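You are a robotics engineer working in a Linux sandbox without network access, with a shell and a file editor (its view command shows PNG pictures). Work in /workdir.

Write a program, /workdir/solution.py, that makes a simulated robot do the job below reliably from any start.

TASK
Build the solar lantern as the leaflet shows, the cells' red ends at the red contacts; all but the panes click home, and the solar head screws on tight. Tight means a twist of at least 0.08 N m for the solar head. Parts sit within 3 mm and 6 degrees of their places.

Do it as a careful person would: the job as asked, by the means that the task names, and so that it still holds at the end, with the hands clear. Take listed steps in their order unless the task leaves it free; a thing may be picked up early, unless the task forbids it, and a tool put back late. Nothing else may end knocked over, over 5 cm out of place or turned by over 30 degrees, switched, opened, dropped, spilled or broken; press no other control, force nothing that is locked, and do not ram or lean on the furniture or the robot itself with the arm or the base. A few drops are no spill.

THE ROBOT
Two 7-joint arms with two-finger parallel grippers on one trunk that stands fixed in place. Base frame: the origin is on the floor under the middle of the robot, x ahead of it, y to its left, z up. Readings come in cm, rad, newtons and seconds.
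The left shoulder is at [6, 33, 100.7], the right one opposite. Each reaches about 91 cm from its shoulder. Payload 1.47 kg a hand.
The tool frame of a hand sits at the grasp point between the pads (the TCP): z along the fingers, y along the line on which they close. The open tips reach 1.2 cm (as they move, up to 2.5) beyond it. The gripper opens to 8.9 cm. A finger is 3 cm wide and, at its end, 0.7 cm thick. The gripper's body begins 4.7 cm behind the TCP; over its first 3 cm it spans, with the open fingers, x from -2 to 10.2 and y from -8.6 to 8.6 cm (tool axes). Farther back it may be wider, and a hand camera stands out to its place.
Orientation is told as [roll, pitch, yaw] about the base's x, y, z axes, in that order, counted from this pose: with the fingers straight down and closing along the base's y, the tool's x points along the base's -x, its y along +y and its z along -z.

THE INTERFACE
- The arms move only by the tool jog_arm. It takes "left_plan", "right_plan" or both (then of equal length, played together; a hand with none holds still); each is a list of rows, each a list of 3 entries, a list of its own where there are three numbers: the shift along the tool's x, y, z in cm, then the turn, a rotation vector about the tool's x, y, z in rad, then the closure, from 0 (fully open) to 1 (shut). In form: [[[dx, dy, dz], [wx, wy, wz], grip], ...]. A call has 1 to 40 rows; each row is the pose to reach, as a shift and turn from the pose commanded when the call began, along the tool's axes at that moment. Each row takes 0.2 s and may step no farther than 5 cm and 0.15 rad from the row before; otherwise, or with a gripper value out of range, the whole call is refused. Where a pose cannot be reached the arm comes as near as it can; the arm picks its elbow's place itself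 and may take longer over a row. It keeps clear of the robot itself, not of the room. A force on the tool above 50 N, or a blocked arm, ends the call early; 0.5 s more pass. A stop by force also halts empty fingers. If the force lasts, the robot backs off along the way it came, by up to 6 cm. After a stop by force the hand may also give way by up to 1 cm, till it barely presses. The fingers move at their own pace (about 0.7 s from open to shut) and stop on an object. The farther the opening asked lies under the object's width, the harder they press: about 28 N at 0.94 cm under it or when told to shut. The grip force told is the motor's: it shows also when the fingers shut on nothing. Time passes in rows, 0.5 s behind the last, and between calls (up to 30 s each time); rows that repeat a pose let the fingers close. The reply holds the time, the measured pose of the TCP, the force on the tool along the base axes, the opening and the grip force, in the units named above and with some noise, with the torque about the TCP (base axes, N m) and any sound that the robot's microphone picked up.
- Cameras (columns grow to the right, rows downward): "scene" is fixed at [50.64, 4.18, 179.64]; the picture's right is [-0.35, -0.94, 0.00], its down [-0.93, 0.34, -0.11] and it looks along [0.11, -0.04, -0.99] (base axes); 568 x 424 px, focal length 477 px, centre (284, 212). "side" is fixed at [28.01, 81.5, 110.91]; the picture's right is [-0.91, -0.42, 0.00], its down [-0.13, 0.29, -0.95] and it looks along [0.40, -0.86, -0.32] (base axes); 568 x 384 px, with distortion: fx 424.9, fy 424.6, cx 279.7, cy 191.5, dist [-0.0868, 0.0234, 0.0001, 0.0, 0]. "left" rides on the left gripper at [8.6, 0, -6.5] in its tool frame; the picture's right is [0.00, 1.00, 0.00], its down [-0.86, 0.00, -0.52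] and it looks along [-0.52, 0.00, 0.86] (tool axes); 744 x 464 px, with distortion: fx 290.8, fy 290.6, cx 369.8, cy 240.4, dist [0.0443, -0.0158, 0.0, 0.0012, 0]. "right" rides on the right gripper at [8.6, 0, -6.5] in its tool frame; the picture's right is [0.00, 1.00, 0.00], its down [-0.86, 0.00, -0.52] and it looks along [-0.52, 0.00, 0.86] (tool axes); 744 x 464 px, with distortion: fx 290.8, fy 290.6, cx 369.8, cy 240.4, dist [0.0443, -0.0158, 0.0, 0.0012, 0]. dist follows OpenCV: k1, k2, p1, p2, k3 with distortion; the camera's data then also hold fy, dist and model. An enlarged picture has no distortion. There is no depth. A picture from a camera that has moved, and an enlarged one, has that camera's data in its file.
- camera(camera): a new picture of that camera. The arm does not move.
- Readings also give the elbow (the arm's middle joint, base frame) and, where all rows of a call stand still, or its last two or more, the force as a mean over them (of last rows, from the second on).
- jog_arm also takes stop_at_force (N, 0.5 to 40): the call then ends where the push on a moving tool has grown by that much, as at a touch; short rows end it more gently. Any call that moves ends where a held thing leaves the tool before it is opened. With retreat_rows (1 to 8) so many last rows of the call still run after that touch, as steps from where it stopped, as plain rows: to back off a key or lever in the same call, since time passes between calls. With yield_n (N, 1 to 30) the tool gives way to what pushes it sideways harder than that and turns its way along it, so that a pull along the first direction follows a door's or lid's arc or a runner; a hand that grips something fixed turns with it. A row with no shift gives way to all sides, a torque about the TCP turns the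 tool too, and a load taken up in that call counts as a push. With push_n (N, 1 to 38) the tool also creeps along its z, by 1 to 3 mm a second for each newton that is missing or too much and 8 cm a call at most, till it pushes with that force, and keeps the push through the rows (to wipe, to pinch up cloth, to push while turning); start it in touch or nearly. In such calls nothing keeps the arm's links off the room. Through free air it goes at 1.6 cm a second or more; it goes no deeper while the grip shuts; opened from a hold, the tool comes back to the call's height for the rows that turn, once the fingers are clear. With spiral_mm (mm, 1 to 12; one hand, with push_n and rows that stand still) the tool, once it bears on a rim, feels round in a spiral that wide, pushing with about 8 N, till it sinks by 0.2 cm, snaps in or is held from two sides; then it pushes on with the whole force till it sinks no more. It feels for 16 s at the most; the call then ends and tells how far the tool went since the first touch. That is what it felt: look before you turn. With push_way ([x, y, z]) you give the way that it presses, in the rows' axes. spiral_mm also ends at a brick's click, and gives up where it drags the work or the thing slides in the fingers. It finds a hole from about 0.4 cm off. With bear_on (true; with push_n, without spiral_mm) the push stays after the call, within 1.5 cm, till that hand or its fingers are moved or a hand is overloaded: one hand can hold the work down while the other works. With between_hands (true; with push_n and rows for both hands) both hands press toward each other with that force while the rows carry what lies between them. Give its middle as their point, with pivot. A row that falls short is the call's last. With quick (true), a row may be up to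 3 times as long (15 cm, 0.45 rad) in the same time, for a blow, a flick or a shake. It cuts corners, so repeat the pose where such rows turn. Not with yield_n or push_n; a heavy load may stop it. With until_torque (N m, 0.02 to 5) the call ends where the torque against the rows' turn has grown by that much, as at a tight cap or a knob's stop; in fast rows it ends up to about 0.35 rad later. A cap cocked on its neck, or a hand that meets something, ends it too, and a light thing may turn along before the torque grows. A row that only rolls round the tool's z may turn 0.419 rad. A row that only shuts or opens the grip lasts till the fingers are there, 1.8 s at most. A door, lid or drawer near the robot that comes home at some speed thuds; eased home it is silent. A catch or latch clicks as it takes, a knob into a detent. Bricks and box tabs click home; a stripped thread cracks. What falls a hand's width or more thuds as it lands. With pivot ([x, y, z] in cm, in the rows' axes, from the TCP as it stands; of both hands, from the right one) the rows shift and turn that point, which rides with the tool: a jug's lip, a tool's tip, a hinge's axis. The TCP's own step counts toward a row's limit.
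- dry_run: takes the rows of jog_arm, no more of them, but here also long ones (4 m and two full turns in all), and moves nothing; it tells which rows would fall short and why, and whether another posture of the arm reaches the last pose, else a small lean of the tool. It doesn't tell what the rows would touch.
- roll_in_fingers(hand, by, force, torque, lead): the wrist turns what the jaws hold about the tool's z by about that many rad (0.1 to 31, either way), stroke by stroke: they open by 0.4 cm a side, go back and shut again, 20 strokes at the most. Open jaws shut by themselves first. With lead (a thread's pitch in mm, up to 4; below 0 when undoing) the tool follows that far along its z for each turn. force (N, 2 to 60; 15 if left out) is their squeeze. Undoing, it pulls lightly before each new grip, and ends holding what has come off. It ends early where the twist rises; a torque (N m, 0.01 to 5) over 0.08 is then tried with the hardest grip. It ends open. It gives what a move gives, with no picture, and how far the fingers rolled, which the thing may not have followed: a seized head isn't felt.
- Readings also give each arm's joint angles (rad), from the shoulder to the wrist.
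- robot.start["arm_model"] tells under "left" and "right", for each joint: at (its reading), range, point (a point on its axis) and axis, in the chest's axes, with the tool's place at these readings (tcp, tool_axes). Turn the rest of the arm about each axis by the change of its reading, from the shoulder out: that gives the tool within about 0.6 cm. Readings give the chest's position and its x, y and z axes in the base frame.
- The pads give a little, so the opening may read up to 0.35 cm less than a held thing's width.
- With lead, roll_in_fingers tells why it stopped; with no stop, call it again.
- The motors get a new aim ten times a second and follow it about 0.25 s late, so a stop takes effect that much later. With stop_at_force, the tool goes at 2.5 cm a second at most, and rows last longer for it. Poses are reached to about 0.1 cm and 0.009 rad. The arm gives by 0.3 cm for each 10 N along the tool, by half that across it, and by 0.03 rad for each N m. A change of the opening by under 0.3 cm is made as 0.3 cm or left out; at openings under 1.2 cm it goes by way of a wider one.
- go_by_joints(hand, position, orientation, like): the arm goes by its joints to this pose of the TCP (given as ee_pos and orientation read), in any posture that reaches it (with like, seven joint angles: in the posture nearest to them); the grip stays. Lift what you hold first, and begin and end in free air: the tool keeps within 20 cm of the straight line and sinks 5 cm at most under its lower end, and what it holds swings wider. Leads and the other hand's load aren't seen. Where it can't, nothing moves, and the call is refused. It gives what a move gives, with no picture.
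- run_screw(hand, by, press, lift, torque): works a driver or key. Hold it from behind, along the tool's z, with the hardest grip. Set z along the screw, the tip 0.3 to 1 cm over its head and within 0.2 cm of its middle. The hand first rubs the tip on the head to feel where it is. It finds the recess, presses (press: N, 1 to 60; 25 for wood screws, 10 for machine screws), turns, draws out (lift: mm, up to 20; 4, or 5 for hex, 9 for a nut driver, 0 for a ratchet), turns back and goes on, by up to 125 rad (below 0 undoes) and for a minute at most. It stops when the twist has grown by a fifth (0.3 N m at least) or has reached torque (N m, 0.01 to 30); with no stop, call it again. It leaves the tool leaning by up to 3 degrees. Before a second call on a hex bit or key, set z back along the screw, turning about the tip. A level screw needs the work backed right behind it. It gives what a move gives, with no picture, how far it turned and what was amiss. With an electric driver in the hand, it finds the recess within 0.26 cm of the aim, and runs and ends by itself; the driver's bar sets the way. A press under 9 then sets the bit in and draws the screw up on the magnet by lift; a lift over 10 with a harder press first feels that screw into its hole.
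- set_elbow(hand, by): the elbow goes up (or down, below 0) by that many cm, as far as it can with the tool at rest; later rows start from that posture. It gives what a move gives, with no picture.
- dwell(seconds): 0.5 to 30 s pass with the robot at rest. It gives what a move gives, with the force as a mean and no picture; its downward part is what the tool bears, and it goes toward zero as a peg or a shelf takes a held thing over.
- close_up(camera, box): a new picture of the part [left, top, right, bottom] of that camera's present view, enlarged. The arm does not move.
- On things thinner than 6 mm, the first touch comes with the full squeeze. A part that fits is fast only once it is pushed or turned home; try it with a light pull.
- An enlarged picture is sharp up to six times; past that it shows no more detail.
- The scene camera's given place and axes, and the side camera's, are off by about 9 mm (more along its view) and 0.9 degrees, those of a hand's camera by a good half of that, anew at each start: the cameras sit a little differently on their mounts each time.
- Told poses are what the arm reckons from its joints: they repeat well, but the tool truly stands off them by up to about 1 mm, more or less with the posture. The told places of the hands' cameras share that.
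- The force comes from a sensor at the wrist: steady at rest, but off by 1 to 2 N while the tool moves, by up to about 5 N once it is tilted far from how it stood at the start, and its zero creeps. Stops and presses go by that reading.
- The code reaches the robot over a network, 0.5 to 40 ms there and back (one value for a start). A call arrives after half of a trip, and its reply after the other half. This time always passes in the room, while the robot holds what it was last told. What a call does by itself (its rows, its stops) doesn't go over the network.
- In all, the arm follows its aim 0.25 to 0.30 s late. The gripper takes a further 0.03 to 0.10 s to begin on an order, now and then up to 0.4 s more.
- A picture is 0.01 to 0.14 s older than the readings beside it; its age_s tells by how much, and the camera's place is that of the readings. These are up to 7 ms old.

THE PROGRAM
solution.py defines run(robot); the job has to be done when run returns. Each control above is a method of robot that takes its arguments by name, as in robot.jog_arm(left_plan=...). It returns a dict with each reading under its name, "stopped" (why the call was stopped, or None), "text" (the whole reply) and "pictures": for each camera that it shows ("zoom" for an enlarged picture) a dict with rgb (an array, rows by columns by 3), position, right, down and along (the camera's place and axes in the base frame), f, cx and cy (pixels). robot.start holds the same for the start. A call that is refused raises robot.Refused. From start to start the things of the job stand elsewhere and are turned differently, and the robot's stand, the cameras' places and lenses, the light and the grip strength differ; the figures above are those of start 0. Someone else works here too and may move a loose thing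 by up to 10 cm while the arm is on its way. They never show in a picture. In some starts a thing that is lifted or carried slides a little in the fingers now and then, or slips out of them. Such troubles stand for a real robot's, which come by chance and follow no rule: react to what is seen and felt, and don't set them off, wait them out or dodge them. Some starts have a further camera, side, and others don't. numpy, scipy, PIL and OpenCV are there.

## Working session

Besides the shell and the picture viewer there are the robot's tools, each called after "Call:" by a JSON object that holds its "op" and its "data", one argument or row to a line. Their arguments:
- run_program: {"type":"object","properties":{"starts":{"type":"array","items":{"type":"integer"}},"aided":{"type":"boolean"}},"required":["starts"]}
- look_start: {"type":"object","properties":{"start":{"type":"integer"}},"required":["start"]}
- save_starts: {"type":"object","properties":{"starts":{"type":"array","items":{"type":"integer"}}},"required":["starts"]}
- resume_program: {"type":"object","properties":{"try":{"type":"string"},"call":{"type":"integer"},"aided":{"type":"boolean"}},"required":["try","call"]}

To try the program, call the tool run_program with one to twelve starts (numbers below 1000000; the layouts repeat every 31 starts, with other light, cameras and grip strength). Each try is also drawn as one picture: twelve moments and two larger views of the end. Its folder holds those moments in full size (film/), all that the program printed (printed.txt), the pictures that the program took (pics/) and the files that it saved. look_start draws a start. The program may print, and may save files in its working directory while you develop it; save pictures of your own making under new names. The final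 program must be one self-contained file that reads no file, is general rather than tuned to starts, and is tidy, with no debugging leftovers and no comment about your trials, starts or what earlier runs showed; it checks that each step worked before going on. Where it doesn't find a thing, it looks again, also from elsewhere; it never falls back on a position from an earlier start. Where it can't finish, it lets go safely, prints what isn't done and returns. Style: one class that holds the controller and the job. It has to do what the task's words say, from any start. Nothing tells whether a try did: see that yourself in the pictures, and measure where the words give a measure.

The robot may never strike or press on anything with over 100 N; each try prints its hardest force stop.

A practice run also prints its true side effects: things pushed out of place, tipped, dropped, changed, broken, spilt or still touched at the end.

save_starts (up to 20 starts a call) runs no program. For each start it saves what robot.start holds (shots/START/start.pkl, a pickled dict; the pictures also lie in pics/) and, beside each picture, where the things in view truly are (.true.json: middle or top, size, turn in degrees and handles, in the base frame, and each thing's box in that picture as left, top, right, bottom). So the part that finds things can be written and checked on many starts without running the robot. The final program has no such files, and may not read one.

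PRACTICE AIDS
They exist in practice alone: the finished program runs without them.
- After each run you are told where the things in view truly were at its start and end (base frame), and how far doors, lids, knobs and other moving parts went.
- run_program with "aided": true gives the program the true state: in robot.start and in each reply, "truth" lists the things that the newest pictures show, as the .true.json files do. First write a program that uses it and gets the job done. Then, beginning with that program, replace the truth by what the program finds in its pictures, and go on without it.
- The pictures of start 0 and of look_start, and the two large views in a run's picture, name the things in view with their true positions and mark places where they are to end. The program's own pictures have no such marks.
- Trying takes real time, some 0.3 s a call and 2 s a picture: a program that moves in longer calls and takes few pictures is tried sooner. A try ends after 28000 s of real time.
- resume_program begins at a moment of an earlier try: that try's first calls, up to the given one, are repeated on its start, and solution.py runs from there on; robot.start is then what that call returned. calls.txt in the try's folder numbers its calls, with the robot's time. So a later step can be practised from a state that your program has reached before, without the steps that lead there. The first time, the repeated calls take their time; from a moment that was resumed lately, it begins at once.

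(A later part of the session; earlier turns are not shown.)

```bash
cd /workdir && cat src/a_geom.py src/b_models.py src/b_robot.py
```

```text
"""Builds the solar lantern: cells, cover, candle, posts, panes, roof, solar head.

Lengths are in cm and angles in rad; a pose is a 4 x 4 matrix. Each part has a wire model that is
fitted to the edges in the hand cameras' pictures: before it is taken, while it is held and once it is in place.
"""
import contextlib
import dataclasses
import functools
import itertools
import math
import re
from types import SimpleNamespace

import cv2
import numpy as np
from scipy import ndimage, optimize, spatial
from scipy.spatial.transform import Rotation

PI = math.pi
CUBE = np.array(list(itertools.product((-1, 1), repeat=3)))


# ------------------------------------------------------------------ poses

def shift(x=0.0, y=0.0, z=0.0):
    pose = np.eye(4)
    pose[:3, 3] = x, y, z
    return pose


def turn(x=0.0, y=0.0, z=0.0):
    pose = np.eye(4)
    pose[:3, :3] = cv2.Rodrigues(np.array([x, y, z], float))[0]
    return pose


def step(six):
    """The pose of a shift and a rotation vector."""
    return shift(*six[:3]) @ turn(*six[3:])


def six_of(pose):
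    return np.r_[pose[:3, 3], Rotation.from_matrix(pose[:3, :3]).as_rotvec()]


def inverse(pose):
    return np.linalg.inv(pose)


def carry(pose, points):
    return np.asarray(points, float) @ pose[:3, :3].T + pose[:3, 3]


def heading(pose, axis=0):
    return math.atan2(pose[1, axis], pose[0, axis])


def lean(tool):
    """How far the tool is from pointing straight down."""
    return math.acos(np.clip(-tool[2, 2], -1, 1))


def wrap(angle, period=2 * PI):
    return (angle + period / 2) % period - period / 2


def unit(vectors):
    return vectors / np.maximum(np.linalg.norm(vectors, axis=-1, keepdims=True), 1e-9)


# ------------------------------------------------------------------ wire models

def block(rings, x=0.0, y=0.0):
    """Corners of a convex solid with rectangular rings (half x, half y, z) round (x, y)."""
    return np.array([(x + i * a, y + j * b, z) for a, b, z in rings for i, j in ((1, 1), (-1, 1), (-1, -1), (1, -1))])


def box(half_x, half_y, bottom, top, x=0.0, y=0.0):
    return block([(half_x, half_y, bottom), (half_x, half_y, top)], x, y)


def lathe(rings, sides=40):
    """Corners of a convex solid with round rings (radius, z)."""
    angles = np.arange(sides) * 2 * PI / sides
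    return np.array([(r * math.cos(a), r * math.sin(a), z) for r, z in rings for a in angles])


def planes_of(corners):
    planes = spatial.ConvexHull(corners).equations
    return planes[np.unique(planes.round(4) + 0.0, axis=0, return_index=True)[1]]


def inside(solids, points, margin=0.0):
    hit = np.zeros(len(points), bool)
    for planes in solids:
        hit |= (points @ planes[:, :3].T + planes[:, 3]).max(1) < margin
    return hit


def wire_model(solids, lines=(), clear=(), spacing=0.2):
    """Points along the edges of a union of convex solids, along lines drawn on it and round its clear solids.

    Each edge point is a row: place, direction, and the normals of the two faces that meet there.
    """
    hulls = [planes_of(corners) for corners in solids]

    def along(start, end, first, second):
        count = max(1, round(np.linalg.norm(end - start) / spacing))
        return [np.r_[start + (end - start) * (k + 0.5) / count, unit(end - start), first, second] for k in range(count)]

    rows = []
    for corners in [*solids, *clear]:
        planes = planes_of(corners)
        touching = np.abs(corners @ planes[:, :3].T + planes[:, 3]) < 1e-4
        for i, j in np.argwhere(np.triu(touching.T.astype(int) @ touching, 1) >= 2):
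            ends = corners[touching[:, i] & touching[:, j]]
            rows += along(ends[0], ends[-1], planes[i, :3], planes[j, :3])
    rows = np.array(rows)
    across = np.cross(rows[:, 3:6], rows[:, 6:9])
    filled = sum(inside(hulls, rows[:, :3] + 0.02 * (math.cos(a) * rows[:, 6:9] + math.sin(a) * across), 1e-5).astype(int)
                 for a in (np.arange(16) + 0.5) * PI / 8)
    rounded = (rows[:, 6:9] * rows[:, 9:12]).sum(1) > 0.985
    keep = (filled < 16) & ((filled != 8) | rounded)
    drawn = [row for loop in lines for a, b in zip(loop[:-1], loop[1:]) for row in along(a, b, np.zeros(3), np.zeros(3))]
    return SimpleNamespace(edges=np.vstack([rows[keep]] + drawn), rounded=np.r_[rounded[keep], np.zeros(len(drawn), bool)],
                           solids=hulls, pieces=list(solids), corners=np.vstack([*solids, *clear]))


def assembled(members):
    """One wire model of several, each with its pose."""
    edges = [np.hstack([carry(pose, model.edges[:, :3])] + [model.edges[:, k:k + 3] @ pose[:3, :3].T for k in (3, 6, 9)])
             for model, pose in members]
    return SimpleNamespace(edges=np.vstack(edges), rounded=np.concatenate([model.rounded for model, _ in members]),
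                           solids=[planes @ inverse(pose) for model, pose in members for planes in model.solids],
                           pieces=[carry(pose, piece) for model, pose in members for piece in model.pieces],
                           corners=np.vstack([carry(pose, model.corners) for model, pose in members]))


def closed(points):
    return np.vstack([points, points[:1]])


def hidden(solids, points, eye):
    """Which points lie behind the solids, seen from the eye."""
    covered = np.zeros(len(points), bool)
    start = points + 0.04 * unit(eye - points)
    for planes in solids:
        near = start @ planes[:, :3].T + planes[:, 3] + 0.004
        far = planes[:, :3] @ eye + planes[:, 3] + 0.004
        with np.errstate(divide='ignore', invalid='ignore'):
            crossing = near / (near - far)
        enters = np.where(near > 0, np.where(far > 0, 2.0, crossing), 0.0).max(1)
        leaves = np.where((near <= 0) & (far > 0), crossing, 1.0).min(1)
        covered |= enters < leaves
    return covered


# ------------------------------------------------------------------ fitting a model to a picture

def project(view, points):
    """Pixels and depths of points in the base frame."""
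    local = carry(inverse(view.pose), points)
    depth = np.maximum(local[..., 2], 0.5)
    return view.centre + view.focal * local[..., :2] / depth[..., None], depth


def on_level(view, pixels, z):
    """Where the rays through the pixels meet a level plane."""
    slopes = (np.asarray(pixels, float) - view.centre) / view.focal
    rays = np.concatenate([slopes, np.ones_like(slopes[..., :1])], -1) @ view.pose[:3, :3].T
    return view.pose[:3, 3] + rays * (z - view.pose[2, 3]) / np.minimum(rays[..., 2:], -1e-3)


def seen_edges(view, model, pose, blockers=()):
    """The edge points of the model that the picture shows; blockers are pairs of solids and their pose."""
    eye = carry(inverse(pose), view.pose[:3, 3])
    edges = model.edges
    first, second = (((eye - edges[:, :3]) * edges[:, k:k + 3]).sum(1) >= 0 for k in (6, 9))
    edges = edges[np.where(model.rounded, first != second, first | second)]
    pixels, depth = project(view, carry(pose, edges[:, :3]))
    edges = edges[(pixels > 3).all(1) & (pixels < np.array(view.image.shape[1::-1]) - 4).all(1) & (depth > 1)]
    for solids, place in [(model.solids, pose), *blockers]:
        back = inverse(place)
        edges = edges[~hidden(solids, carry(back @ pose, edges[:, :3]), carry(back, view.pose[:3, 3]))]
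    return edges


def edge_profiles(view, edges, pose, reach):
    """For each edge point: the contrast across the edge, within reach pixels of it, how far a small step of the
    model moves the edge there, and the pixels to a cm."""
    pixels, depth = project(view, carry(pose, edges[:, :3]))
    tangent = unit(project(view, carry(pose, edges[:, :3] + 0.01 * edges[:, 3:6]))[0] - pixels)
    normal = tangent[:, ::-1] * (1, -1)
    slopes = np.stack([((project(view, carry(pose @ step(e * 1e-4), edges[:, :3]))[0] - pixels) * normal).sum(1) / 1e-4
                       for e in np.eye(6)], 1)
    grid = (pixels[:, None] + np.arange(-reach - 1, reach + 2)[:, None] * normal[:, None]).astype(np.float32)
    colours = sum(cv2.remap(view.image, grid + (k * tangent[:, None]).astype(np.float32), None, cv2.INTER_LINEAR,
                            borderMode=cv2.BORDER_REPLICATE) for k in (-3, -1.5, 0, 1.5, 3)) / 5
    change = np.sqrt(((colours[:, 2:] - colours[:, :-2]) ** 2).mean(2))
    level = colours[:, 1:-1].mean(2)
    return change, 1.5 + 0.035 * level, slopes, view.focal / depth


def rough_fit(view, model, pose, spread, blockers=()):
    """The pose within the spread (a step in the model's axes) under whose edges the picture has most contrast."""
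    spread = np.asarray(spread, float)
    trials = np.random.default_rng(0).uniform(-1, 1, (2500, 6))
    trials[0] = 0
    for share in (1.0, 0.4, 0.16):
        edges = seen_edges(view, model, pose, blockers)
        if len(edges) < 12:
            break
        edges = edges[::1 + len(edges) // 500]
        slopes = edge_profiles(view, edges, pose, 1)[2]
        span = np.abs(slopes) @ spread * share
        reach = int(min(np.percentile(span, 90), 150)) + 3
        change, faint, slopes, _ = edge_profiles(view, edges, pose, reach)
        strength = change ** 2 / (change ** 2 + (1.5 * faint) ** 2)
        blur = max(1.0, np.median(span) / 14)
        strength = ndimage.gaussian_filter1d(ndimage.maximum_filter1d(strength, 2 * int(blur) - 1, axis=1), blur, axis=1)
        offsets = np.clip(np.rint(trials * spread * share @ slopes.T).astype(int) + reach, 0, 2 * reach)
        scores = strength[np.arange(len(edges)), offsets].mean(1)
        pose = pose @ step(trials[scores.argmax()] * spread * share)
    return pose


def edge_errors(view, edges, pose, tolerance):
    """How far (pixels) the picture's edge lies from each edge point, with weights, slopes and pixels to a cm."""
    scale = view.focal / project(view, carry(pose, edges[:, :3]))[1]
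    width = np.maximum(tolerance * scale, 0.9)
    reach = int(2.5 * width.max()) + 2
    change, faint, slopes, scale = edge_profiles(view, edges, pose, reach)
    left, middle, right = change[:, :-2], change[:, 1:-1], change[:, 2:]
    clear = middle ** 2 / (middle ** 2 + faint[:, 1:-1] ** 2)
    place = np.arange(1 - reach, reach) + 0.5 * (right - left) / np.maximum(2 * middle - left - right, 1e-3)
    merit = np.where((middle > left) & (middle >= right), clear ** 2 * np.exp(-0.5 * (place / width[:, None]) ** 2), 0)
    rows, best = np.arange(len(edges)), merit.argmax(1)
    return np.where(merit[rows, best] > 0, place[rows, best], 0), merit[rows, best], slopes, scale


def fine_fit(views, model, pose, prior, sigma, blockers=()):
    """Least squares on the edges in some pictures, with a prior pose and its sigmas in the model's axes.

    Gives the pose and the share of the model's visible edges that the pictures bear out.
    """
    stiffness = 1 / np.asarray(sigma, float) ** 2
    support = 0.0
    for k, tolerance in enumerate((0.1, 0.07, 0.05, 0.035, 0.025, 0.02, 0.02, 0.02)):
        if k % 3 == 0:
            shown = [seen_edges(view, model, pose, [*blockers, *view.blockers]) for view in views]
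        parts = [edge_errors(view, edges, pose, tolerance) for view, edges in zip(views, shown) if len(edges)]
        if sum(len(part[0]) for part in parts) < 12:
            return pose, 0.0
        errors, merit, slopes, scale = (np.concatenate(column) for column in zip(*parts))
        weights = merit / (1.5 ** 2 + (0.04 * scale) ** 2)
        normal = (slopes.T * weights) @ slopes + np.diag(stiffness)
        pose = pose @ step(np.linalg.solve(normal, (slopes.T * weights) @ errors + stiffness * six_of(inverse(pose) @ prior)))
        support = float((merit > 0.3).mean())
    return pose, support


def refit(views, model, pose, frame, spread, blockers=()):
    """The pose of a model that may have moved by the spread (a step in the frame's axes), and its support."""
    local = inverse(frame) @ pose
    model = assembled([(model, local)])
    near, near_support = fine_fit(views, model, frame, frame, spread, blockers)
    rough = rough_fit(views[-1], model, frame, spread, [*blockers, *views[-1].blockers])
    far, far_support = fine_fit(views, model, rough, frame, spread, blockers)
    return (far @ local, far_support) if far_support > near_support + 0.02 else (near @ local, near_support)


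# ------------------------------------------------------------------ clearance

def cuboid(x, y, z):
    """A box between the given limits, as the matrix that maps the cube from -1 to 1 onto it."""
    limits = np.array([x, y, z], float)
    return shift(*limits.mean(1)) @ np.diag([*np.ptp(limits, axis=1) / 2, 1])


def bounds(boxes):
    half = np.abs(boxes[..., :3, :3]).sum(-1)
    return boxes[..., :3, 3] - half, boxes[..., :3, 3] + half


def clearance(first, second, most=3.0):
    """The narrowest gap between two sets of boxes; below 0 where they overlap."""
    (low, high), (other_low, other_high) = bounds(first), bounds(second)
    i, j = np.nonzero((np.maximum(low[:, None] - other_high, other_low - high[:, None]) < most).all(2))
    if not len(i):
        return most
    sides = np.concatenate([first[i, :3, :3], second[j, :3, :3]], 2).transpose(0, 2, 1)
    ways = unit(np.concatenate([sides, np.cross(sides[:, :3, None], sides[:, None, 3:]).reshape(-1, 9, 3) + 1e-6], 1))
    apart = np.abs(ways @ (first[i, :3, 3:] - second[j, :3, 3:]))[..., 0] - np.abs(ways @ sides.transpose(0, 2, 1)).sum(2)
    return min(float(apart.max(1).min()), most)


def distance_from(boxes, spots):
    """How far each spot (x, y) is from the nearest of the boxes, seen from above."""
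    nearest = np.full(len(spots), np.inf)
    for each in boxes:
        sides = each[:2, :3]
        first = unit(sides[:, np.linalg.norm(sides, axis=0).argmax()])
        ways = np.array([first, first[::-1] * (1, -1)])
        beyond = np.abs((spots - each[:2, 3]) @ ways.T) - np.abs(ways @ sides).sum(1)
        nearest = np.minimum(nearest, np.linalg.norm(np.maximum(beyond, 0), axis=1))
    return nearest


# ------------------------------------------------------------------ the parts

DECK = 3.6
UPRIGHT = np.eye(4)
LYING = turn(y=PI / 2)


def base_model():
    """The base: its foot on z = 0, the red contacts on +x."""
    solids = [block([(6.4, 6.4, 0), (6.4, 6.4, 0.78), (5.68, 5.68, 1.24)]), box(3.83, 3.83, 0, 1.6)]
    for k in range(4):
        solids += [carry(turn(z=k * PI / 2), wall) for wall in (box(0.885, 4.05, 0, DECK, 4.715), box(0.225, 5.6, 0, DECK, 5.375))]
    for side in (1, -1):
        solids.append(box(0.205, 3.83, 1.6, 3.27, side * 3.625))
        for bay in (1.6, -1.6):
            solids.append(box(0.36, 0.66, 1.6, 2.8, side * 2.98, bay))
            solids += [box(0.19, 0.15, 1.6, 2.32, side * 2.1, bay + y) for y in (0.9, -0.9)]
    return wire_model(solids)


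def post_model():
    """A tenon, and on it a core with four ribs that leave grooves for the panes."""
    solids = [block([(0.36, 0.36, 0), (0.5, 0.5, 0.25), (0.5, 0.5, 1.6)]),
              block([(0.4, 0.4, 1.6), (0.4, 0.4, 11.78), (0.28, 0.28, 12.1)])]
    solids += [block([(0.295, 0.295, 1.6), (0.295, 0.295, 11.77), (0.16, 0.16, 12.09)], x, y)
               for x in (0.505, -0.505) for y in (0.505, -0.505)]
    return wire_model(solids)


def pane_model():
    """Dark bars in a clear sheet."""
    bars = [box(3.68, 0.17, low, high) for low, high in ((0.3, 0.8), (4.95, 5.25), (9.4, 9.9))] + [box(0.15, 0.17, 0.8, 9.4)]
    return wire_model(bars, clear=[block([(3.84, 0.15, 0), (4.1, 0.15, 0.26), (4.1, 0.15, 9.94), (3.84, 0.15, 10.2)])])


def fixture_model(half_x, half_y, height, slots, slot_size):
    """A wooden block with slots in its top."""
    return wire_model([box(half_x, half_y, 0, height)], [closed(block([(*slot_size, height + 0.002)], *slot[:2, 3])) for slot in slots])


def pinch(z, width, ways, deep, tilt, y=0.0, first=0.0, cost=0.0, floor=0.25, drop=0.0):
    """A way to hold a part: the point between the pads and the part's width there.

    It can be taken in so many directions round its z, from the first on. The tips go deep past that point, but keep
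    floor over the table. At the seat the tool may lean by tilt, and it lets go drop over it.
    """
    return SimpleNamespace(point=(0, y, z), width=width, angles=first + np.arange(ways) * 2 * PI / ways, deep=deep, tilt=tilt,
                           cost=cost, floor=floor, drop=drop)


def describe(name, model, colour, turns, marks=(), rests=(UPRIGHT,), slots=(), **handling):
    """A kind of thing.

    It looks the same after so many turns about its z (0: it is round). marks are a colour and the solid that has it;
    rests are the ways that it lies on a table, the usual one first. A fixture holds parts in its slots. A part has
    pinches; it waits lead over its seat, and bears snap over it before it clicks home.
    """
    return SimpleNamespace(name=name, model=model, colour=colour, turns=turns, rests=rests, slots=slots,
                           box=cuboid(*np.c_[model.corners.min(0), model.corners.max(0)]),
                           marks=[(mark, planes_of(solid)) for mark, solid in marks], **handling)


BY_FACES = pinch(8.7, 0.34, 2, 1.4, 0.45)
BY_EDGES = [pinch(z, 8.2, 2, 0.22, 1.6, first=PI / 2, cost=5, floor=-0.08, drop=4.0) for z in (1.0, 5.1, 9.2)]
BASE = describe('base', base_model(), 'dark', 4, [('other', box(3.8, 3.8, 0, 4))],
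                pinches=[pinch(2.9, 1.77, 2, 1.0, 0.8, y) for y in (4.715, -4.715)])
CELL = describe('cell', wire_model([lathe([(0.65, -2.5), (0.7, -2.45), (0.7, 2.35), (0.65, 2.4)])], lines=[closed(lathe([(0.702, 1.2)]))]),
                'green', 0, [('red', box(1, 1, 1.2, 3))], [LYING], pinches=[pinch(0, 1.4, 2, 0.42, 0.1)], lead=2.8, snap=0.5)
COVER = describe('battery cover', wire_model([block([(3.65, 3.65, 0), (3.75, 3.75, 0.1), (3.75, 3.75, 0.3)]),
                                              lathe([(1.1, 0.3), (1.1, 1.75), (0.95, 1.9)])]), 'white', 4,
                 pinches=[pinch(1.2, 2.2, 16, 0.65, 0.3)], lead=1.4, snap=0.25)
CANDLE = describe('candle', wire_model([lathe([(1.7, 0), (1.7, 4.8), (1.5, 5.0)]), lathe([(0.19, 5.0), (0.55, 5.7), (0.1, 7.1)])]),
                  'white', 0, [('warm', box(1, 1, 5.05, 8))], [LYING, UPRIGHT],
                  pinches=[pinch(3.0, 3.4, 32, 1.4, 0.85)] + [pinch(z, 3.4, 32, 0.7, 0.85, cost=3) for z in (1.2, 3.8)], lead=2.5, snap=1.0)
POST = describe('post', post_model(), 'dark', 4, rests=[LYING], lead=2.3, snap=0.7,
                pinches=[pinch(z, 1.6, 4, 1.2, 0.85, cost=10.6 - z) for z in (10.6, 8.0, 5.5, 3.0)] +
                [pinch(12.0, 1.6, 4, 0.5, 0.85, cost=8), pinch(0.3, 1.0, 4, 0.5, -1, cost=9)])
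PANE = describe('pane', pane_model(), 'dark', 2, rests=[turn(x=PI / 2)], pinches=[BY_FACES, *BY_EDGES], lead=11.3, snap=0)
ROOF = describe('roof', wire_model([block([(6, 6, 0), (6, 6, 1.25), (2.3, 2.3, 3.8)]), lathe([(2, 3.8), (2, 5.83), (1.85, 6)])]),
                'dark', 4, pinches=[pinch(5.0, 4.0, 12, 0.9, 0.2)], lead=1.9, snap=0.6)
HEAD = describe('solar head', wire_model([lathe([(2.7, 0), (2.7, 2), (2.5, 2.2)])]), 'warm', 0, [('blue', lathe([(1.9, 1.5), (1.9, 3)]))],
                pinches=[pinch(1.2, 5.4, 16, 0.85, 0.0)], lead=2.7, snap=0.9)
REST = describe('cell rest', wire_model([box(3.6, 4.2, 0, 0.8)]), 'warm', 2, [('any', box(2.8, 3.1, 0, 1))])
POST_SLOTS = [shift(x, 0, 0.6) for x in (-7.2, -2.4, 2.4, 7.2)]
PANE_SLOTS = [shift(0, y, 0.5) for y in (-6.6, -2.2, 2.2, 6.6)]
HOLDER = describe('post holder', fixture_model(10, 2.8, 2.2, POST_SLOTS, (0.57, 0.57)), 'warm', 2, slots=POST_SLOTS, holds=POST)
RACK = describe('pane rack', fixture_model(5.45, 8.91, 2.57, PANE_SLOTS, (4.24, 0.22)), 'warm', 2, slots=PANE_SLOTS, holds=PANE)

PASSED = {'cell': ('base', 'cell'), 'candle': ('battery cover',), 'solar head': ('roof',)}
STEPS = [(CELL, [shift(0, y, 2.3) @ LYING for y in (1.6, -1.6)]),
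         (COVER, [shift(z=3.28)]),
         (CANDLE, [shift(z=3.58)]),
         (POST, [turn(z=k * PI / 2) @ shift(4.6, 4.6, 2.0) for k in range(4)]),
         (PANE, [turn(z=k * PI / 2) @ shift(0, 4.6, DECK) for k in range(4)]),
         (ROOF, [shift(z=13.1)]),
         (HEAD, [shift(z=17.9)])]


# ------------------------------------------------------------------ the hand

HANDS = ('left', 'right')
OTHER = {'left': 'right', 'right': 'left'}
DOWN = np.diag([-1.0, 1.0, -1.0, 1.0])
MOUNT = shift(8.64, 0, -6.5) @ turn(y=-0.5434) @ turn(z=PI / 2)
PARK = {hand: shift(37, y, 113) @ turn(z=PI) @ DOWN for hand, y in zip(HANDS, (45, -34))}
WORKSPACE = ((28, -55), (98, 52))
TILTS = (0, 0.1, -0.1, 0.2, -0.2, 0.3, -0.3, 0.45, -0.45, 0.6, -0.6, 0.785, -0.785)
WIDEST = 8.88
HOVER = 4.0
RELEASE = 0.6
ATTEMPTS = 8
NUDGED = (0.6, 0.6, 0.08, 0.003, 0.003, 0.06)
TURNED = (1.0, 1.0, 0.05, 0.002, 0.002, 0.45)


def tip_depth(opening):
    """How far the finger tips reach beyond the TCP."""
    return math.sqrt(5.5 ** 2 - (opening / 2 - 0.9) ** 2) - 2.955


def finger_solids(opening, margin):
    """The fingers as the hand's camera sees them."""
    tip, inner = tip_depth(opening), opening / 2
    solids = []
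    for side in (1, -1):
        solids += [box(1.6 + margin, 0.36 + margin / 2, tip - 4.0, tip + margin, 0, side * (inner + 0.36 + margin / 2)),
                   box(0.8 + margin, 0.35 + margin, tip - 4.0, tip - 0.8 + margin, 0, side * (inner + 1.05)),
                   box(1.5 + margin, 1.5 + margin, tip - 8.0, tip - 3.9 + margin, 0, side * (inner + 1.5))]
    return solids


@functools.lru_cache(64)
def hand_boxes(opening):
    """Boxes round the fingers, their links, the gripper's body, its camera and the last joint."""
    tip, inner = tip_depth(opening), opening / 2
    fingers = [cuboid((-half, half), (side * inner, side * (inner + thick)), (tip - far, tip - near)) for side in (1, -1)
               for half, thick, near, far in ((1.6, 0.72, 0, 4), (0.8, 1.4, 0.8, 4), (1.5, 2.4, 3.7, 5.2), (1.5, 3.5, 5.2, 6.4),
                                              (1.5, 4.4, 6.4, 10))]
    return np.array(fingers + [cuboid((-2.4, 2.9), (-5, 5), (-12, -4.6)), cuboid((-5.5, 0), (-3.5, 3.5), (-12, -8.2)),
                               cuboid((7, 10.8), (-1.5, 1.5), (-10, -6.2)), cuboid((2.9, 8), (-1, 1), (-14, -8.5)),
                               cuboid((-4.7, 4.7), (-4.7, 6.2), (-30, -12))])


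def limb(start, end, axis, sideways):
    """A box round a link of the arm, which reaches sideways along its joint's axis."""
    along = unit(end - start - axis * (axis @ (end - start)))
    frame = shift(*start)
    frame[:3, :3] = np.c_[along, axis, np.cross(along, axis)]
    return frame @ cuboid((-4.5, np.linalg.norm(end - start) + 4.5), (-sideways, 5), (-4.5, 4.5))


def grips(kind, pose, table):
    """The tool's poses, in the part's frame, that hold a part which lies so; each with its pinch."""
    down = -pose[2, :3]
    for hold in kind.pinches:
        for angle, tilt in itertools.product(hold.angles, TILTS[:1] if hold.drop else TILTS):
            closing = turn(z=angle)[:3, 1]
            slope = abs(closing @ down)
            room = carry(pose, hold.point)[2] - table - hold.floor - slope * (hold.width / 2 + 1.1) * (not hold.drop)
            room = room if kind in (POST, PANE, CANDLE) else min(room, hold.deep)
            if slope < 0.4 and room > 0.2:
                along, deep = unit(down - closing * (closing @ down)), min(hold.deep, room)
                frame = shift(*hold.point)
                frame[:3, :3] = np.c_[np.cross(closing, along), closing, along]
                share = min(1.0, room / (deep * math.cos(tilt) + 1.6 * abs(math.sin(tilt))))
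                yield frame @ turn(y=tilt) @ shift(1.6 * (1 - share) * np.sign(tilt), 0, share * deep - tip_depth(hold.width)), hold
```

```bash
cd /workdir && cat src/e_plan.py; cat dev/xlib.py dev/full.py dev/res.py ev.sh lg.sh
```

```text
    # -------------------------------------------------------------- planning

    def strain(self, hand, pose, rise, opening, obstacles):
        """How awkward it is to come straight down to a pose from that high; infinite where it is out of reach or blocked."""
        cost = 6 * lean(pose) ** 2 + 0.01 * abs(pose[1, 3] - self.shoulder(hand)[1])
        boxes = pose @ hand_boxes(opening)
        if bounds(boxes)[0][:, 2].min() < self.table - 0.2 or clearance(boxes, obstacles, 0.2) < 0.12:
            return math.inf
        for height in (0, rise):
            angles = self.posture(hand, shift(z=height) @ pose)
            gap = -1 if angles is None else clearance(self.body(hand, angles, opening)[1], obstacles)
            if gap < 0.12:
                return math.inf
            near_limits = np.maximum([0.9 - angles[3], 0.5 - angles[5], abs(angles[6]) - 2.6], 0).sum()
            cost += 0.6 * max(0, 1.2 - gap) + 2 * near_limits + 0.03 * angles[6] ** 2
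        return cost

    def plan(self, thing, pose, targets, seated, known=None):
        """The easiest hand and grip that take a thing from a pose to one of the targets: its seats, or places on the table.

        known keeps the strains that have been worked out for this thing in the present scene.
        """
        kind, members, best, known = thing.kind, self.carried_by(thing), None, {} if known is None else known
        passed = [other for other in self.lantern() if other.kind.name in PASSED.get(kind.name, ())]
        lift, under = (max(kind.lead, HOVER), passed) if self.in_lantern(thing, pose) else (HOVER, [thing.home] * (kind is CELL))
        around = {(hand, placing): self.obstacles(hand, members + (passed * seated if placing else under))
                  for hand in HANDS for placing in (False, True)}
        held = thing is self.load and pose is thing.pose

        def strain(hand, tool, rise, opening, placing):
            key = hand, (tool.round(1) + 0.0).tobytes(), rise, opening
            if key not in known:
                known[key] = self.strain(hand, tool, rise, min(opening, WIDEST), around[hand, placing])
            return known[key]

        def least_cost(choice):
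            return choice[1].cost + 6 * lean(pose @ choice[0]) ** 2

        choices = [(inverse(thing.grip), thing.hold)] if held else sorted(grips(kind, pose, self.table), key=least_cost)
        for (grip, hold), hand in itertools.product(choices, [self.active] if held else HANDS):
            bound = best.cost if best else math.inf
            if least_cost((grip, hold)) > bound:
                break
            lead, tilt, drop = (kind.lead, hold.tilt, hold.drop) if seated else (HOVER, 0.85, 0)
            options = [target for target in targets if lean(target @ grip) < tilt + 0.06]
            first, slack = min(((hold.cost + strain(hand, pose @ grip, lift, hold.width + slack, False) + 0.6 / slack, slack)
                                for slack in (1.4, 0.7) if options and not held), default=(0, 0))
            for target in options if first < bound else ():
                cost = first + strain(hand, shift(z=drop) @ target @ grip, lead - drop, hold.width + RELEASE, True) + 0.1 * (hand != self.active)
                if cost < (best.cost if best else math.inf):
                    best = SimpleNamespace(cost=cost, thing=thing, hand=hand, grip=grip, hold=hold, slack=slack, lift=lift, target=target)
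        return best

    def first_plan(self, things, seats):
        """A plan that takes one of the things straight to the first of the seats (lists of poses) for which there is one."""
        return next((plan for poses in seats for thing in things if (plan := self.plan(thing, thing.pose, poses, True))), None)

    def seats(self, kind, seat):
        """The poses, all alike to look at, in which a part fills its seat."""
        count = 1 if kind is CELL else kind.turns or 16
        ends = [UPRIGHT, shift(z=10.2) @ turn(y=PI)] if kind is PANE else [UPRIGHT]
        return [self.base.pose @ seat @ end @ turn(z=2 * PI * k / count) for end in ends for k in range(count)]

    def table_spots(self):
        """A grid of spots on the table, how far each is from the front edge, and how far from each shoulder."""
        spots = np.mgrid[30:80:1.0, -32:41:1.0].reshape(2, -1).T
        inland = (spots - self.front[:2, 3]) @ self.front[:2, 0]
        return spots, inland, {hand: np.linalg.norm(spots - self.shoulder(hand)[:2], axis=1) for hand in HANDS}

    def building_site(self):
        """Poses for the base that both arms reach from above, and the small parts that lie in the way there."""
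        small = [thing for thing in self.things if thing.kind in (COVER, CANDLE, HEAD) and thing.seat is None]
        fixed = np.array(self.room + self.boxes([*small, *self.lantern()]))
        tall = [box for box in fixed if bounds(box)[1][2] > self.table + 8]
        spots, inland, reach = self.table_spots()
        away = np.linalg.norm(spots - self.base.pose[:2, 3], axis=1)
        awkward = np.maximum(reach['right'] - 60, 0) + np.maximum(reach['left'] - 65, 0)
        if awkward[away.argmin()] < 2:
            return [], []
        cost = (awkward + 0.03 * away + 0.25 * np.maximum(14 - inland, 0) + 0.25 * np.maximum(14 - distance_from(tall, spots), 0) +
                sum(1.5 * (distance_from([thing.pose @ thing.kind.box], spots) < 8.5) for thing in small))
        yaw = heading(self.base.pose)
        for k in np.argsort(np.where(inland > 8.5, cost, np.inf))[:600]:
            poses = [shift(*spots[k], self.table) @ turn(z=yaw - wrap(yaw, PI / 2) + n * PI / 2) for n in range(4)]
            outline = poses[0][None] @ BASE.box
            if clearance(outline, fixed) > 1.2:
                return poses, [thing for thing in small if clearance(outline, thing.pose[None] @ thing.kind.box) < 1.2]
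        return [], []

    def free_places(self, thing, keep_clear=()):
        """Lists of poses in which a thing may be laid aside, one list for each spot, the roomiest and handiest first."""
        lie = resting(thing.kind, thing.kind.rests[0])
        radius = np.linalg.norm(carry(lie, thing.kind.model.corners)[:, :2], axis=1).max()
        boxes = [*self.room, *self.boxes([thing]), *keep_clear]
        spots, inland, reach = self.table_spots()
        gap = distance_from(boxes, spots) - radius
        tall = distance_from([box for box in boxes if bounds(box)[1][2] > self.table + 8], spots)
        cost = (0.03 * np.linalg.norm(spots - thing.pose[:2, 3], axis=1) + 0.5 * np.maximum(3 - gap, 0) + 0.2 * np.maximum(13 - tall, 0) +
                0.2 * np.maximum(radius + 4 - inland, 0) + 0.3 * np.maximum(np.minimum(*reach.values()) - 62, 0))
        cost[(gap < 0.8) | (inland < radius + 1.5)] = np.inf
        for _ in range(15):
            k = cost.argmin()
            if cost[k] == np.inf:
                return
            cost[np.linalg.norm(spots - spots[k], axis=1) < 4] = np.inf
            yield [shift(*spots[k], self.table) @ turn(z=n * PI / 4) @ lie for n in range(8)]

    def detour(self, thing, seats=None, keep_clear=()):
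        """A plan that lays a thing aside; with seats, so that it can go into one of them from there. None if there is none."""
        known = {}
        for poses in self.free_places(thing, keep_clear):
            if seats is None and thing.kind is CANDLE:
                poses = [pose for pose in poses if pose[0, 2] < -0.5]
            plans = [plan for pose in poses if (plan := self.plan(thing, thing.pose, [pose], False, known))]
            for plan in plans if seats is not None else ():
                onward = self.plan(thing, plan.target, seats, True, known)
                plan.cost += 3 * onward.cost if onward else math.inf
            if any(plan.cost < math.inf for plan in plans):
                return min(plans, key=lambda plan: plan.cost)
        return None

import pickle, time, traceback, io
np.set_printoptions(precision=2, suppress=True, linewidth=220)
LOG = io.StringIO()
def log(*a): print(*[round(float(x), 2) if isinstance(x, (float, np.floating)) else x for x in a], file=LOG)
_refit = refit
def refit(views, model, pose, frame, spread, blockers=()):
    p, q = _refit(views, model, pose, frame, spread, blockers)
    if X.who:
        log('      fit', X.who, [v.n for v in views], six_of(inverse(frame) @ p @ inverse(pose) @ frame), q)
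        for v in views: FITS.append((v.n, X.who, p, q))
    return p, q
FITS = []
STATES = {}
CASES = []
import copy
KINDS = {k.name: k for k in (BASE, CELL, COVER, CANDLE, POST, PANE, ROOF, HEAD, REST, HOLDER, RACK)}
class X(LanternBuilder):
    who = None
    def __init__(s, robot):
        super().__init__(robot); s.truth = robot.start.get('truth'); s.views = []; s.n = 0
    def call(s, control, **a):
        s.n += 1
        r = super().call(control, **a)
        if r.get('truth'): s.truth = r['truth']
        if control != 'close_up':
            h = a.get('hand') or ('left' if 'left_plan' in a else 'right')
            extra = [l.replace('the force on the tool changed by as much as was asked; the commanded pose now lies on the row\'s line, as far along as the tool got','touch')[:300] for l in r['text'].splitlines() if not l.startswith(('clock', 'left_', 'right_', 'chest', 'left joints', 'right joints'))]
            log('   ', s.n, f"{r['clock']:.0f}s", control[:4], h[0], np.array(r[h + '_ee_pos']), 'F', np.array(r[h + '_ft_force']).round(1), 'w', r[h + '_grip_width'], 'g', r[h + '_grasp_force'], 'j3', r[h + '_joint angles'][2], {k: v for k, v in a.items() if 'plan' not in k and k not in ('position', 'like', 'orientation', 'hand', 'push_way')} or '', extra or '')
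        else: s.rgb = r['pictures']['zoom']['rgb']; s.n < 12 and log('zoomtext', r['text'][:200].replace('\n', '|'))
        return r
    def look(s, hand, pts=None, margin=1.):
        v = super().look(hand, pts, margin); v.n = len(s.views)
        s.views.append(dict(tag=f'c{s.n}', hand=hand, told=v.told, pose=v.pose, focal=v.focal, centre=v.centre, jpg=cv2.imencode('.jpg', s.rgb, [1, 96])[1], opening=s.opening(hand), truth=s.truth, things=s.world()['things']))
        return v
    def note(s, *a): log(' ', *a)
    def world(s): return dict(room=s.room, front=s.front, things=[(t.kind.name, t.pose, next((k for k, o in enumerate(s.things) if o is t.home and t.stowed), None)) for t in s.things])
    def fit(s, view, thing, *a, **k): X.who = thing.kind.name; return super().fit(view, thing, *a, **k)
    def find(s, *a, **k): X.who = None; return super().find(*a, **k)
    def seek(s, t):
        log('  seek', t.kind.name, t.pose[:3, 3]); super().seek(t); c = (t.pose @ t.kind.box)[:3, 3]
        near = min(s.truth or [], key=lambda o: np.linalg.norm(c - o['centre']), default=None)
        log('  seek found', c, t.pose[:3, 2], 'stowed' * t.stowed, near and (near['name'], np.array(near['centre'])))
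    def recognise(s, views, t, point):
        X.who = None; CASES.append(dict(ids=[v.n for v in views], thing=s.things.index(t), point=point, state=s.state(), truth=s.truth)); return super().recognise(views, t, point)
    def confirm_load(s, *a, **k): X.who = s.load.kind.name; return super().confirm_load(*a, **k)
    def survey(s):
        super().survey(); pickle.dump(s.world(), open('world.pkl', 'wb'))
        log('SURVEY', s.table, *[six_of(e) * [1, 1, 1, 100, 100, 100] for e in s.mount_error.values()], [(t.kind.name, t.pose[:2, 3]) for t in s.things if not t.stowed])
    def pick(s, plan):
        log('PICK', plan.thing.kind.name, plan.hand, 'call', s.n, plan.thing.pose[:3, 3], '->', plan.target[:3, 3], 'cost', plan.cost); return super().pick(plan)
    def persist(s, action, *a):
        STATES[s.n] = s.state(); log('STEP', s.n, action.__name__, a[0].name if a else ''); return super().persist(action, *a)
    def state(s):
        ix = lambda t: None if t is None else s.things.index(t)
        return copy.deepcopy(dict(things=[(t.kind.name, t.pose, ix(t.home), t.stowed, t.seat, t.aim) for t in s.things], **{k: getattr(s, k) for k in ('closure', 'mount_error', 'pad_offsets', 'table', 'front', 'room', 'unknown', 'active', 'sights')}))
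    def restore(s, run, n):
        S = dict(pickle.load(open(f'/workdir/runs/{run}/states.pkl', 'rb'))[n]); T = S.pop('things'); vars(s).update(S)
        s.things = [Thing(KINDS[k], p, None, st, seat=se, aim=a) for k, p, h, st, se, a in T]
        for t, r in zip(s.things, T): t.home = None if r[2] is None else s.things[r[2]]
        s.base = s.things[0]; s.n = n
        import json
        s.robot.start['pictures'] = {h: dict(json.load(open(f'/workdir/runs/{run}/pics/000_{h}.json')), rgb=np.zeros((464, 744, 3))) for h in HANDS}
    def dump(s):
        pickle.dump(STATES, open('states.pkl', 'wb')); pickle.dump(CASES, open('cases.pkl', 'wb'))
        pickle.dump(s.views, open('views.pkl', 'wb')); pickle.dump(FITS, open('fits.pkl', 'wb')); open('log.txt', 'w').write(LOG.getvalue())
def run(robot):
    s = X(robot)
    try: job(s)
    except Exception as e: log(traceback.format_exc()); print('EXC', repr(e)[:150])
    finally: s.dump()
def job(s): s.build()
def go_on(s, upto=None):
    for kind, seats in STEPS:
        for _ in range(len(seats) - sum(t.kind is kind for t in s.lantern())): s.persist(s.fit_part, kind, seats)
        if kind is upto: break
    s.withdraw(); print('done')
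#!/bin/bash
# ev.sh RUN: events of all starts of a batch
for d in /workdir/runs/$(printf %03d $1)_start*; do echo "== ${d##*start}"; awk '/^PICK/{p=$2" "$3} /MISHAP|seek f/{sub(/MISHAP [0-9.]* /,""); print "  ["p"]" substr($0,1,130)} /spiral [a-z]* \[/{s=s" "$2} /^  touch/{t++} END{print "  touches",t,"spirals",s}' $d/log.txt | uniq | head -${N:-12}; done
#!/bin/bash
# lg.sh RUN START [pattern]
d=$(ls -d /workdir/runs/$(printf %03d $1)_start$2)
grep -v "^    " $d/log.txt | cut -c1-${W:-200}
```

```bash
cd /workdir && ls runs | tail -40; d=runs/038_start171; ls $d; grep -n "MISHAP" $d/log.txt | head; n=$(grep -n "MISHAP" $d/log.txt | head -1 | cut -d: -f1); sed -n "$((n-25)),$((n+3))p" $d/log.txt | cut -c1-260; grep SURVEY $d/log.txt | cut -c1-600
```

```text
032_start133
032_start134
032_start135
032_start136
032_start137
032_start138
033_start139
033_start141
033_start144
033_start146
033_start148
033_start149
033_start150
033_start151
033_start152
033_start155
033_start161
033_start163
034_start144
035_start144
035_start155
036_start144
037_start10
037_start16
037_start22
037_start27
037_start29
037_start3
038_start164
038_start165
038_start166
038_start167
038_start168
038_start169
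038_start171
038_start173
038_start174
038_start176
038_start178
038_start184
calls.txt
cases.pkl
film
film.png
fits.pkl
log.txt
pics
printed.txt
solution.py
states.pkl
views.pkl
world.pkl
306:  MISHAP 395.0 stopped (right hand): the held thing left the tool; the commanded pose is now the measured one
491:  MISHAP 587.7 the post lies so that it cannot be taken to its place
493:  MISHAP 596.4 the post lies so that it cannot be taken to its place
517:  MISHAP 618.3 the post lies so that it cannot be taken to its place
539:  MISHAP 653.0 the post lies so that it cannot be taken to its place
561:  MISHAP 687.3 the post lies so that it cannot be taken to its place
583:  MISHAP 719.5 the post lies so that it cannot be taken to its place
605:  MISHAP 755.7 the post lies so that it cannot be taken to its place
627:  MISHAP 784.7 the post lies so that it cannot be taken to its place
    210 368s jog_ r [63.54 -0.25 90.34] F [0.2 0.1 0.3] w 1.6 g 28.2 j3 0.0 {'stop_at_force': 8} 
      fit base [43] [-0.01 -0.01  0.12 -0.01  0.   -0.  ] 0.88
      fit post [43] [-0.02  0.01 -0.    0.01  0.    0.01] 0.83
      fit post [43] [-0.15  0.    0.1   0.01  0.01  0.01] 0.85
  align post [ 0.07  0.02 -0.08 -0.   -0.   -0.01]
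    212 372s jog_ r [63.55 -0.26 88.05] F [-0.9 -0.4  3.6] w 1.6 g 28.0 j3 0.0 {'stop_at_force': 4} 
  touch post [-0.05  0.02 -0.07]
    213 374s jog_ r [63.66 -0.18 87.95] F [-5.7 -3.6 19.3] w 1.6 g 28.1 j3 0.0 {'push_n': 20} ['heard: snap']
  press 20 [63.66 -0.18 87.95] heard: snap
    214 376s jog_ r [63.58 -0.25 87.94] F [-0.1  0.   0.2] w 2.24 g 0.1 j3 0.0  
    215 377s jog_ r [63.65 -0.23 90.41] F [-0.1  0.   0.4] w 2.24 g 0.0 j3 0.0  
      fit base [44] [ 0.03  0.03 -0.08  0.   -0.    0.  ] 0.79
STEP 216 fit_part post
PICK post right call 216 [ 60.47 -36.42  74.55] -> [54.36 -9.53 76.  ] cost 0.81
    217 380s jog_ r [63.65 -0.23 90.4 ] F [-0.1  0.   0.1] w 3.04 g 0.1 j3 0.0  
    218 382s jog_ r [63.65 -0.25 94.02] F [-0.2  0.1  0.4] w 3.04 g 0.1 j3 0.0  
    219 384s go_b r [ 60.54 -36.24  94.02] F [-0.1  0.1  0.4] w 3.04 g 0.0 j3 -0.01  
    220 387s jog_ r [ 60.44 -36.57  90.47] F [-0.3  0.2  0.2] w 3.04 g 0.1 j3 -0.01 {'stop_at_force': 8} 
      fit post [45] [-0.09  0.05  0.01  0.    0.   -0.  ] 0.92
    222 388s jog_ r [ 60.34 -36.52  89.74] F [-0.2  0.4  0.6] w 3.01 g 0.1 j3 -0.01  
    223 390s jog_ r [ 60.43 -36.56  86.41] F [-0.1  0.   0.1] w 3.01 g 0.1 j3 -0.01 {'stop_at_force': 5} 
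    224 391s jog_ r [ 60.44 -36.54  86.43] F [0.  0.2 0.3] w 1.6 g 27.8 j3 -0.01  
    225 392s jog_ r [ 60.51 -36.54  90.48] F [-0.2  0.2 -0.2] w 1.6 g 28.1 j3 -0.01  
    226 393s jog_ r [ 60.5  -36.54  93.33] F [-0.4 -0.2 -0.4] w 1.6 g 27.6 j3 -0.02  
    227 395s go_b r [54.47 -9.64 93.34] F [-0.2  0.2  0.3] w 0.0 g 20.6 j3 0.02  ['stopped (right hand): the held thing left the tool; the commanded pose is now the measured one']
  MISHAP 395.0 stopped (right hand): the held thing left the tool; the commanded pose is now the measured one
    228 396s jog_ r [54.45 -9.74 96.33] F [-0.2  0.5  0.3] w 0.0 g 21.5 j3 0.02  ['heard: thud, thud']
  seek post [54.47 -9.79 73.96]
    230 398s go_b r [ 54.82 -14.97 100.69] F [-0.2  0.   0. ] w 0.0 g 21.6 j3 -0.02  
SURVEY 74.0 [-0.03  0.31  0.43 -0.37  0.3  -0.08] [ 0.31 -0.39 -0.1  -0.28  0.18  1.07] [('base', array([70.96, -6.  ])), ('roof', array([75.2 , 23.91])), ('pane rack', array([ 74.38, -33.42])), ('post holder', array([ 60.81, -34.05])), ('cell', array([61.32,  7.23])), ('cell', array([56.95,  7.08])), ('cell rest', array([59.13,  7.16])), ('battery cover', array([ 57.25, -10.07])), ('solar head', array([74.88,  8.64])), ('candle', array([ 81.03, -14.3 ]))]
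```

```bash
cd /workdir && for r in 31 32 33 38; do N=4 ./ev.sh $r; done 2>/dev/null | grep -v "touches" | cut -c1-170
```

```text
== 109
== 111
  [battery cover]  stopped in row 7 (left hand): the force on the tool changed by as much as was asked; the commanded pose now lies on the row's li
  [battery cover]  stopped in row 6 (left hand): the force on the tool changed by as much as was asked; the commanded pose now lies on the row's li
  [candle right]  the candle is not where it was
  [candle right]  seek found [56.24  6.74 75.6 ] [-0.7   0.71 -0.  ]  None
== 112
== 114
  [candle right]  there is no clear way for the arm
== 116
  [pane right]  the pane does not go in
  [solar head]  stopped (left hand): the held thing left the tool; the commanded pose is now the measured one
  [solar head]  the solar head is not to be seen
== 122
== 123
== 124
== 125
  [solar head]  the solar head is not where it was
  [solar head]  seek found [76.38 58.03 74.85] [-0.06 -0.05  1.  ]  None
  [solar head]  the fingers met something over the solar head
  [solar head]  the solar head is not between the pads
== 126
  [pane right]  stopped in row 4 (right hand): the held thing left the tool; the commanded pose is now the measured one
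  [pane right]  seek found [ 68.47 -31.4   79.37] [-0.01  0.02  1.  ] stowed None
== 127
== 128
== 129
== 130
  [post right]  there is no clear way for the arm
== 131
== 132
  [candle right]  there is no clear way for the arm
== 133
== 134
  [pane right]  stopped in row 4 (right hand): the held thing left the tool; the commanded pose is now the measured one
  [pane right]  seek found [ 62.14 -24.06  79.33] [-0.02 -0.07  1.  ] stowed None
== 135
== 136
== 137
  [roof left]  the roof is not where it was
  [roof left]  seek found [72.51 22.39 76.92] [-0. -0.  1.]  None
== 138
== 139
== 141
  [candle left]  the candle is not where it was
  [candle left]  seek found [63.92 17.87 75.63] [-0.71 -0.7  -0.  ]  None
== 144
  [base left]  the base has left the hand
  [base left]  the base is not to be seen
== 146
== 148
== 149
== 150
== 151
  [candle left]  the candle is not between the pads
  [candle left]  seek found [ 56.27 -12.01  75.65] [-1.    0.07  0.  ]  None
== 152
  [pane right]  stopped in row 4 (right hand): the held thing left the tool; the commanded pose is now the measured one
  [pane right]  seek found [ 59.82 -25.85  79.52] [ 0. -0.  1.] stowed None
== 155
  [pane right]  stopped in row 4 (right hand): the held thing left the tool; the commanded pose is now the measured one
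  [pane right]  seek found [ 69.03 -27.23  79.32] [-0.   -0.06  1.  ] stowed None
== 161
== 163
== 164
== 165
== 166
== 167
  [candle right]  the candle is not between the pads
  [candle right]  seek found [51.93 10.62 75.68] [ 0.61 -0.79 -0.  ]  None
  [roof left]  stopped in row 4 (left hand): the held thing left the tool; the commanded pose is now the measured one
  [roof left]  seek found [61.34 20.15 76.96] [ 0. -0.  1.]  None
== 168
  [solar head]  the solar head is not where it was
  [solar head]  seek found [56.71 30.48 75.05] [ 0. -0.  1.]  None
== 169
  [solar head]  the solar head is not where it was
  [solar head]  seek found [49.21 26.61 75.07] [0. 0. 1.]  None
== 171
  [post right]  stopped (right hand): the held thing left the tool; the commanded pose is now the measured one
  [post right]  seek found [ 62.01 -38.22  74.76] [-0.13 -0.99 -0.  ]  None
  [post right]  the post lies so that it cannot be taken to its place
== 173
  [roof left]  the base is not where it was
  [roof left]  seek found [59.06 -4.9  75.84] [0. 0. 1.]  None
  [roof left]  the base is not where it was
  [roof left]  seek found [59.05 -4.88 75.83] [ 0. -0.  1.]  None
== 174
== 176
== 178
  [post right]  stopped (right hand): the held thing left the tool; the commanded pose is now the measured one
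  [post right]  seek found [ 61.16 -14.39  79.92] [0. 0. 1.]  None
== 184
```

```bash
cd /workdir && d=runs/038_start171; ls $d/film; sed -n 222,232p $d/calls.txt | cut -c1-250; cat $d/printed.txt | tail -30 | cut -c1-250; sed -n 306,345p $d/log.txt | cut -c1-200
```

```text
00_0s.png
01_28s.png
02_68s.png
03_119s.png
04_150s.png
05_191s.png
06_238s.png
07_296s.png
08_368s.png
09_547s.png
10_679s.png
11_810s.png
222 390.0 s jog_arm
223 391.1 s jog_arm
224 392.4 s jog_arm
225 393.4 s jog_arm
226 395.0 s go_by_joints
227 396.1 s jog_arm
228 396.1 s close_up
229 398.5 s go_by_joints
230 400.0 s jog_arm
231 400.0 s close_up
232 405.0 s go_by_joints
Stopped: the post lies so that it cannot be taken to its place. Not built in: post, pane, pane, pane, pane, roof, solar head.
  MISHAP 395.0 stopped (right hand): the held thing left the tool; the commanded pose is now the measured one
    228 396s jog_ r [54.45 -9.74 96.33] F [-0.2  0.5  0.3] w 0.0 g 21.5 j3 0.02  ['heard: thud, thud']
  seek post [54.47 -9.79 73.96]
    230 398s go_b r [ 54.82 -14.97 100.69] F [-0.2  0.   0. ] w 0.0 g 21.6 j3 -0.02  
    231 400s jog_ r [ 54.86 -14.96 100.74] F [-0.3  0.1  0.4] w 8.9 g 0.0 j3 -0.02  
    233 405s go_b r [ 50.66  -6.18 100.74] F [-0.1  0.2  0.2] w 8.9 g 0.0 j3 0.08  
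    235 408s go_b r [ 59.16  -7.55 100.65] F [-0.2  0.4  0.2] w 8.9 g 0.1 j3 -0.04  
      fit post holder [49] [-0.03  0.06 -0.02 -0.    0.   -0.  ] 1.0
      cand post [ 63.67 -36.3   74.76] 0.26 0.25
      cand post [ 64.17 -26.33  74.76] 0.33 0.23
      cand post [ 66.63 -25.92  74.76] 0.38 0.22
      cand post [ 70.   -35.97  74.76] 0.21 0.22
      any post flat [ 72.59 -24.88  74.75] [ 0.99  0.17 -0.  ] 0.38 0.04
      any post flat [ 70.13 -25.3   74.75] [ 0.99  0.17 -0.  ] 0.33 0.01
      any post askew [ 63.85 -38.45  81.21] [0.09 0.99 0.1 ] 0.16 0.14
      any post askew [ 64.22 -36.88  81.31] [ 0.01  1.   -0.03] 0.13 0.33
      any post askew [ 63.24 -38.96  81.89] [-0.22  0.97  0.06] 0.1 0.06
      any post askew [ 64.14 -37.8   81.58] [-0.02  0.99  0.1 ] 0.13 0.31
      any post askew [ 64.23 -37.32  81.51] [-0.    1.    0.06] 0.14 0.28
      any post askew [ 64.07 -35.81  81.07] [-0.13 -0.99  0.1 ] 0.21 0.11
      any post askew [ 64.17 -35.52  81.39] [-0.08 -0.99  0.15] 0.2 0.15
      any post askew [ 64.18 -37.75  80.97] [-0.04  1.    0.02] 0.11 0.27
      any post flat [ 72.55 -24.89  74.75] [-0.99 -0.17  0.  ] 0.35 0.06
      any post flat [ 70.05 -25.31  74.75] [-0.99 -0.17  0.  ] 0.32 0.05
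      any post askew [ 64.02 -37.57  81.4 ] [-0.04 -0.99 -0.11] 0.14 0.22
      any post askew [ 64.   -36.96  80.76] [-0.07 -0.99  0.09] 0.18 0.2
      any post askew [ 63.09 -39.51  82.17] [ 0.25 -0.97 -0.05] 0.08 0.07
      any post stowed [ 60.62 -36.67  80.6 ] [-0.    0.01  1.  ] 0.39 0.0
      any post stowed [ 61.15 -31.6   80.63] [0.07 0.01 1.  ] 0.27 -0.0
      any post stowed [ 61.66 -27.08  80.62] [0.04 0.04 1.  ] 0.26 0.02
      any post on its seat [54.32 -9.48 82.62] [0.   0.02 1.  ] 0.21 -0.0
    237 423s go_b r [ 37.   -34.02 112.99] F [-0.4  0.1  0.2] w 8.9 g 0.2 j3 -0.0  
    238 425s go_b l [ 47.99  20.89 106.89] F [-0.7  1.1 -0.6] w 2.75 g 0.0 j3 0.0  
    239 426s jog_ l [ 48.    21.   106.97] F [-0.6  1.1 -0.7] w 8.83 g 0.0 j3 -0.0  
    241 428s go_b l [ 66.06  21.07 106.88] F [-0.3  0.9 -0.6] w 8.83 g 0.0 j3 -0.03  
    243 430s go_b l [ 37.    44.98 113.02] F [-0.5  1.  -0.8] w 8.83 g 0.1 j3 0.0  
    244 432s go_b r [ 48.02 -21.07 106.91] F [-0.2  0.2  0.5] w 8.9 g 0.0 j3 -0.0  
    246 434s go_b r [ 65.99 -21.03 106.93] F [-0.7  0.   0.6] w 8.9 g 0.1 j3 -0.03  
      cand post [ 68.69 -31.4   74.76] 0.46 0.31
      cand post [65.78  3.05 74.76] 0.26 0.3
```

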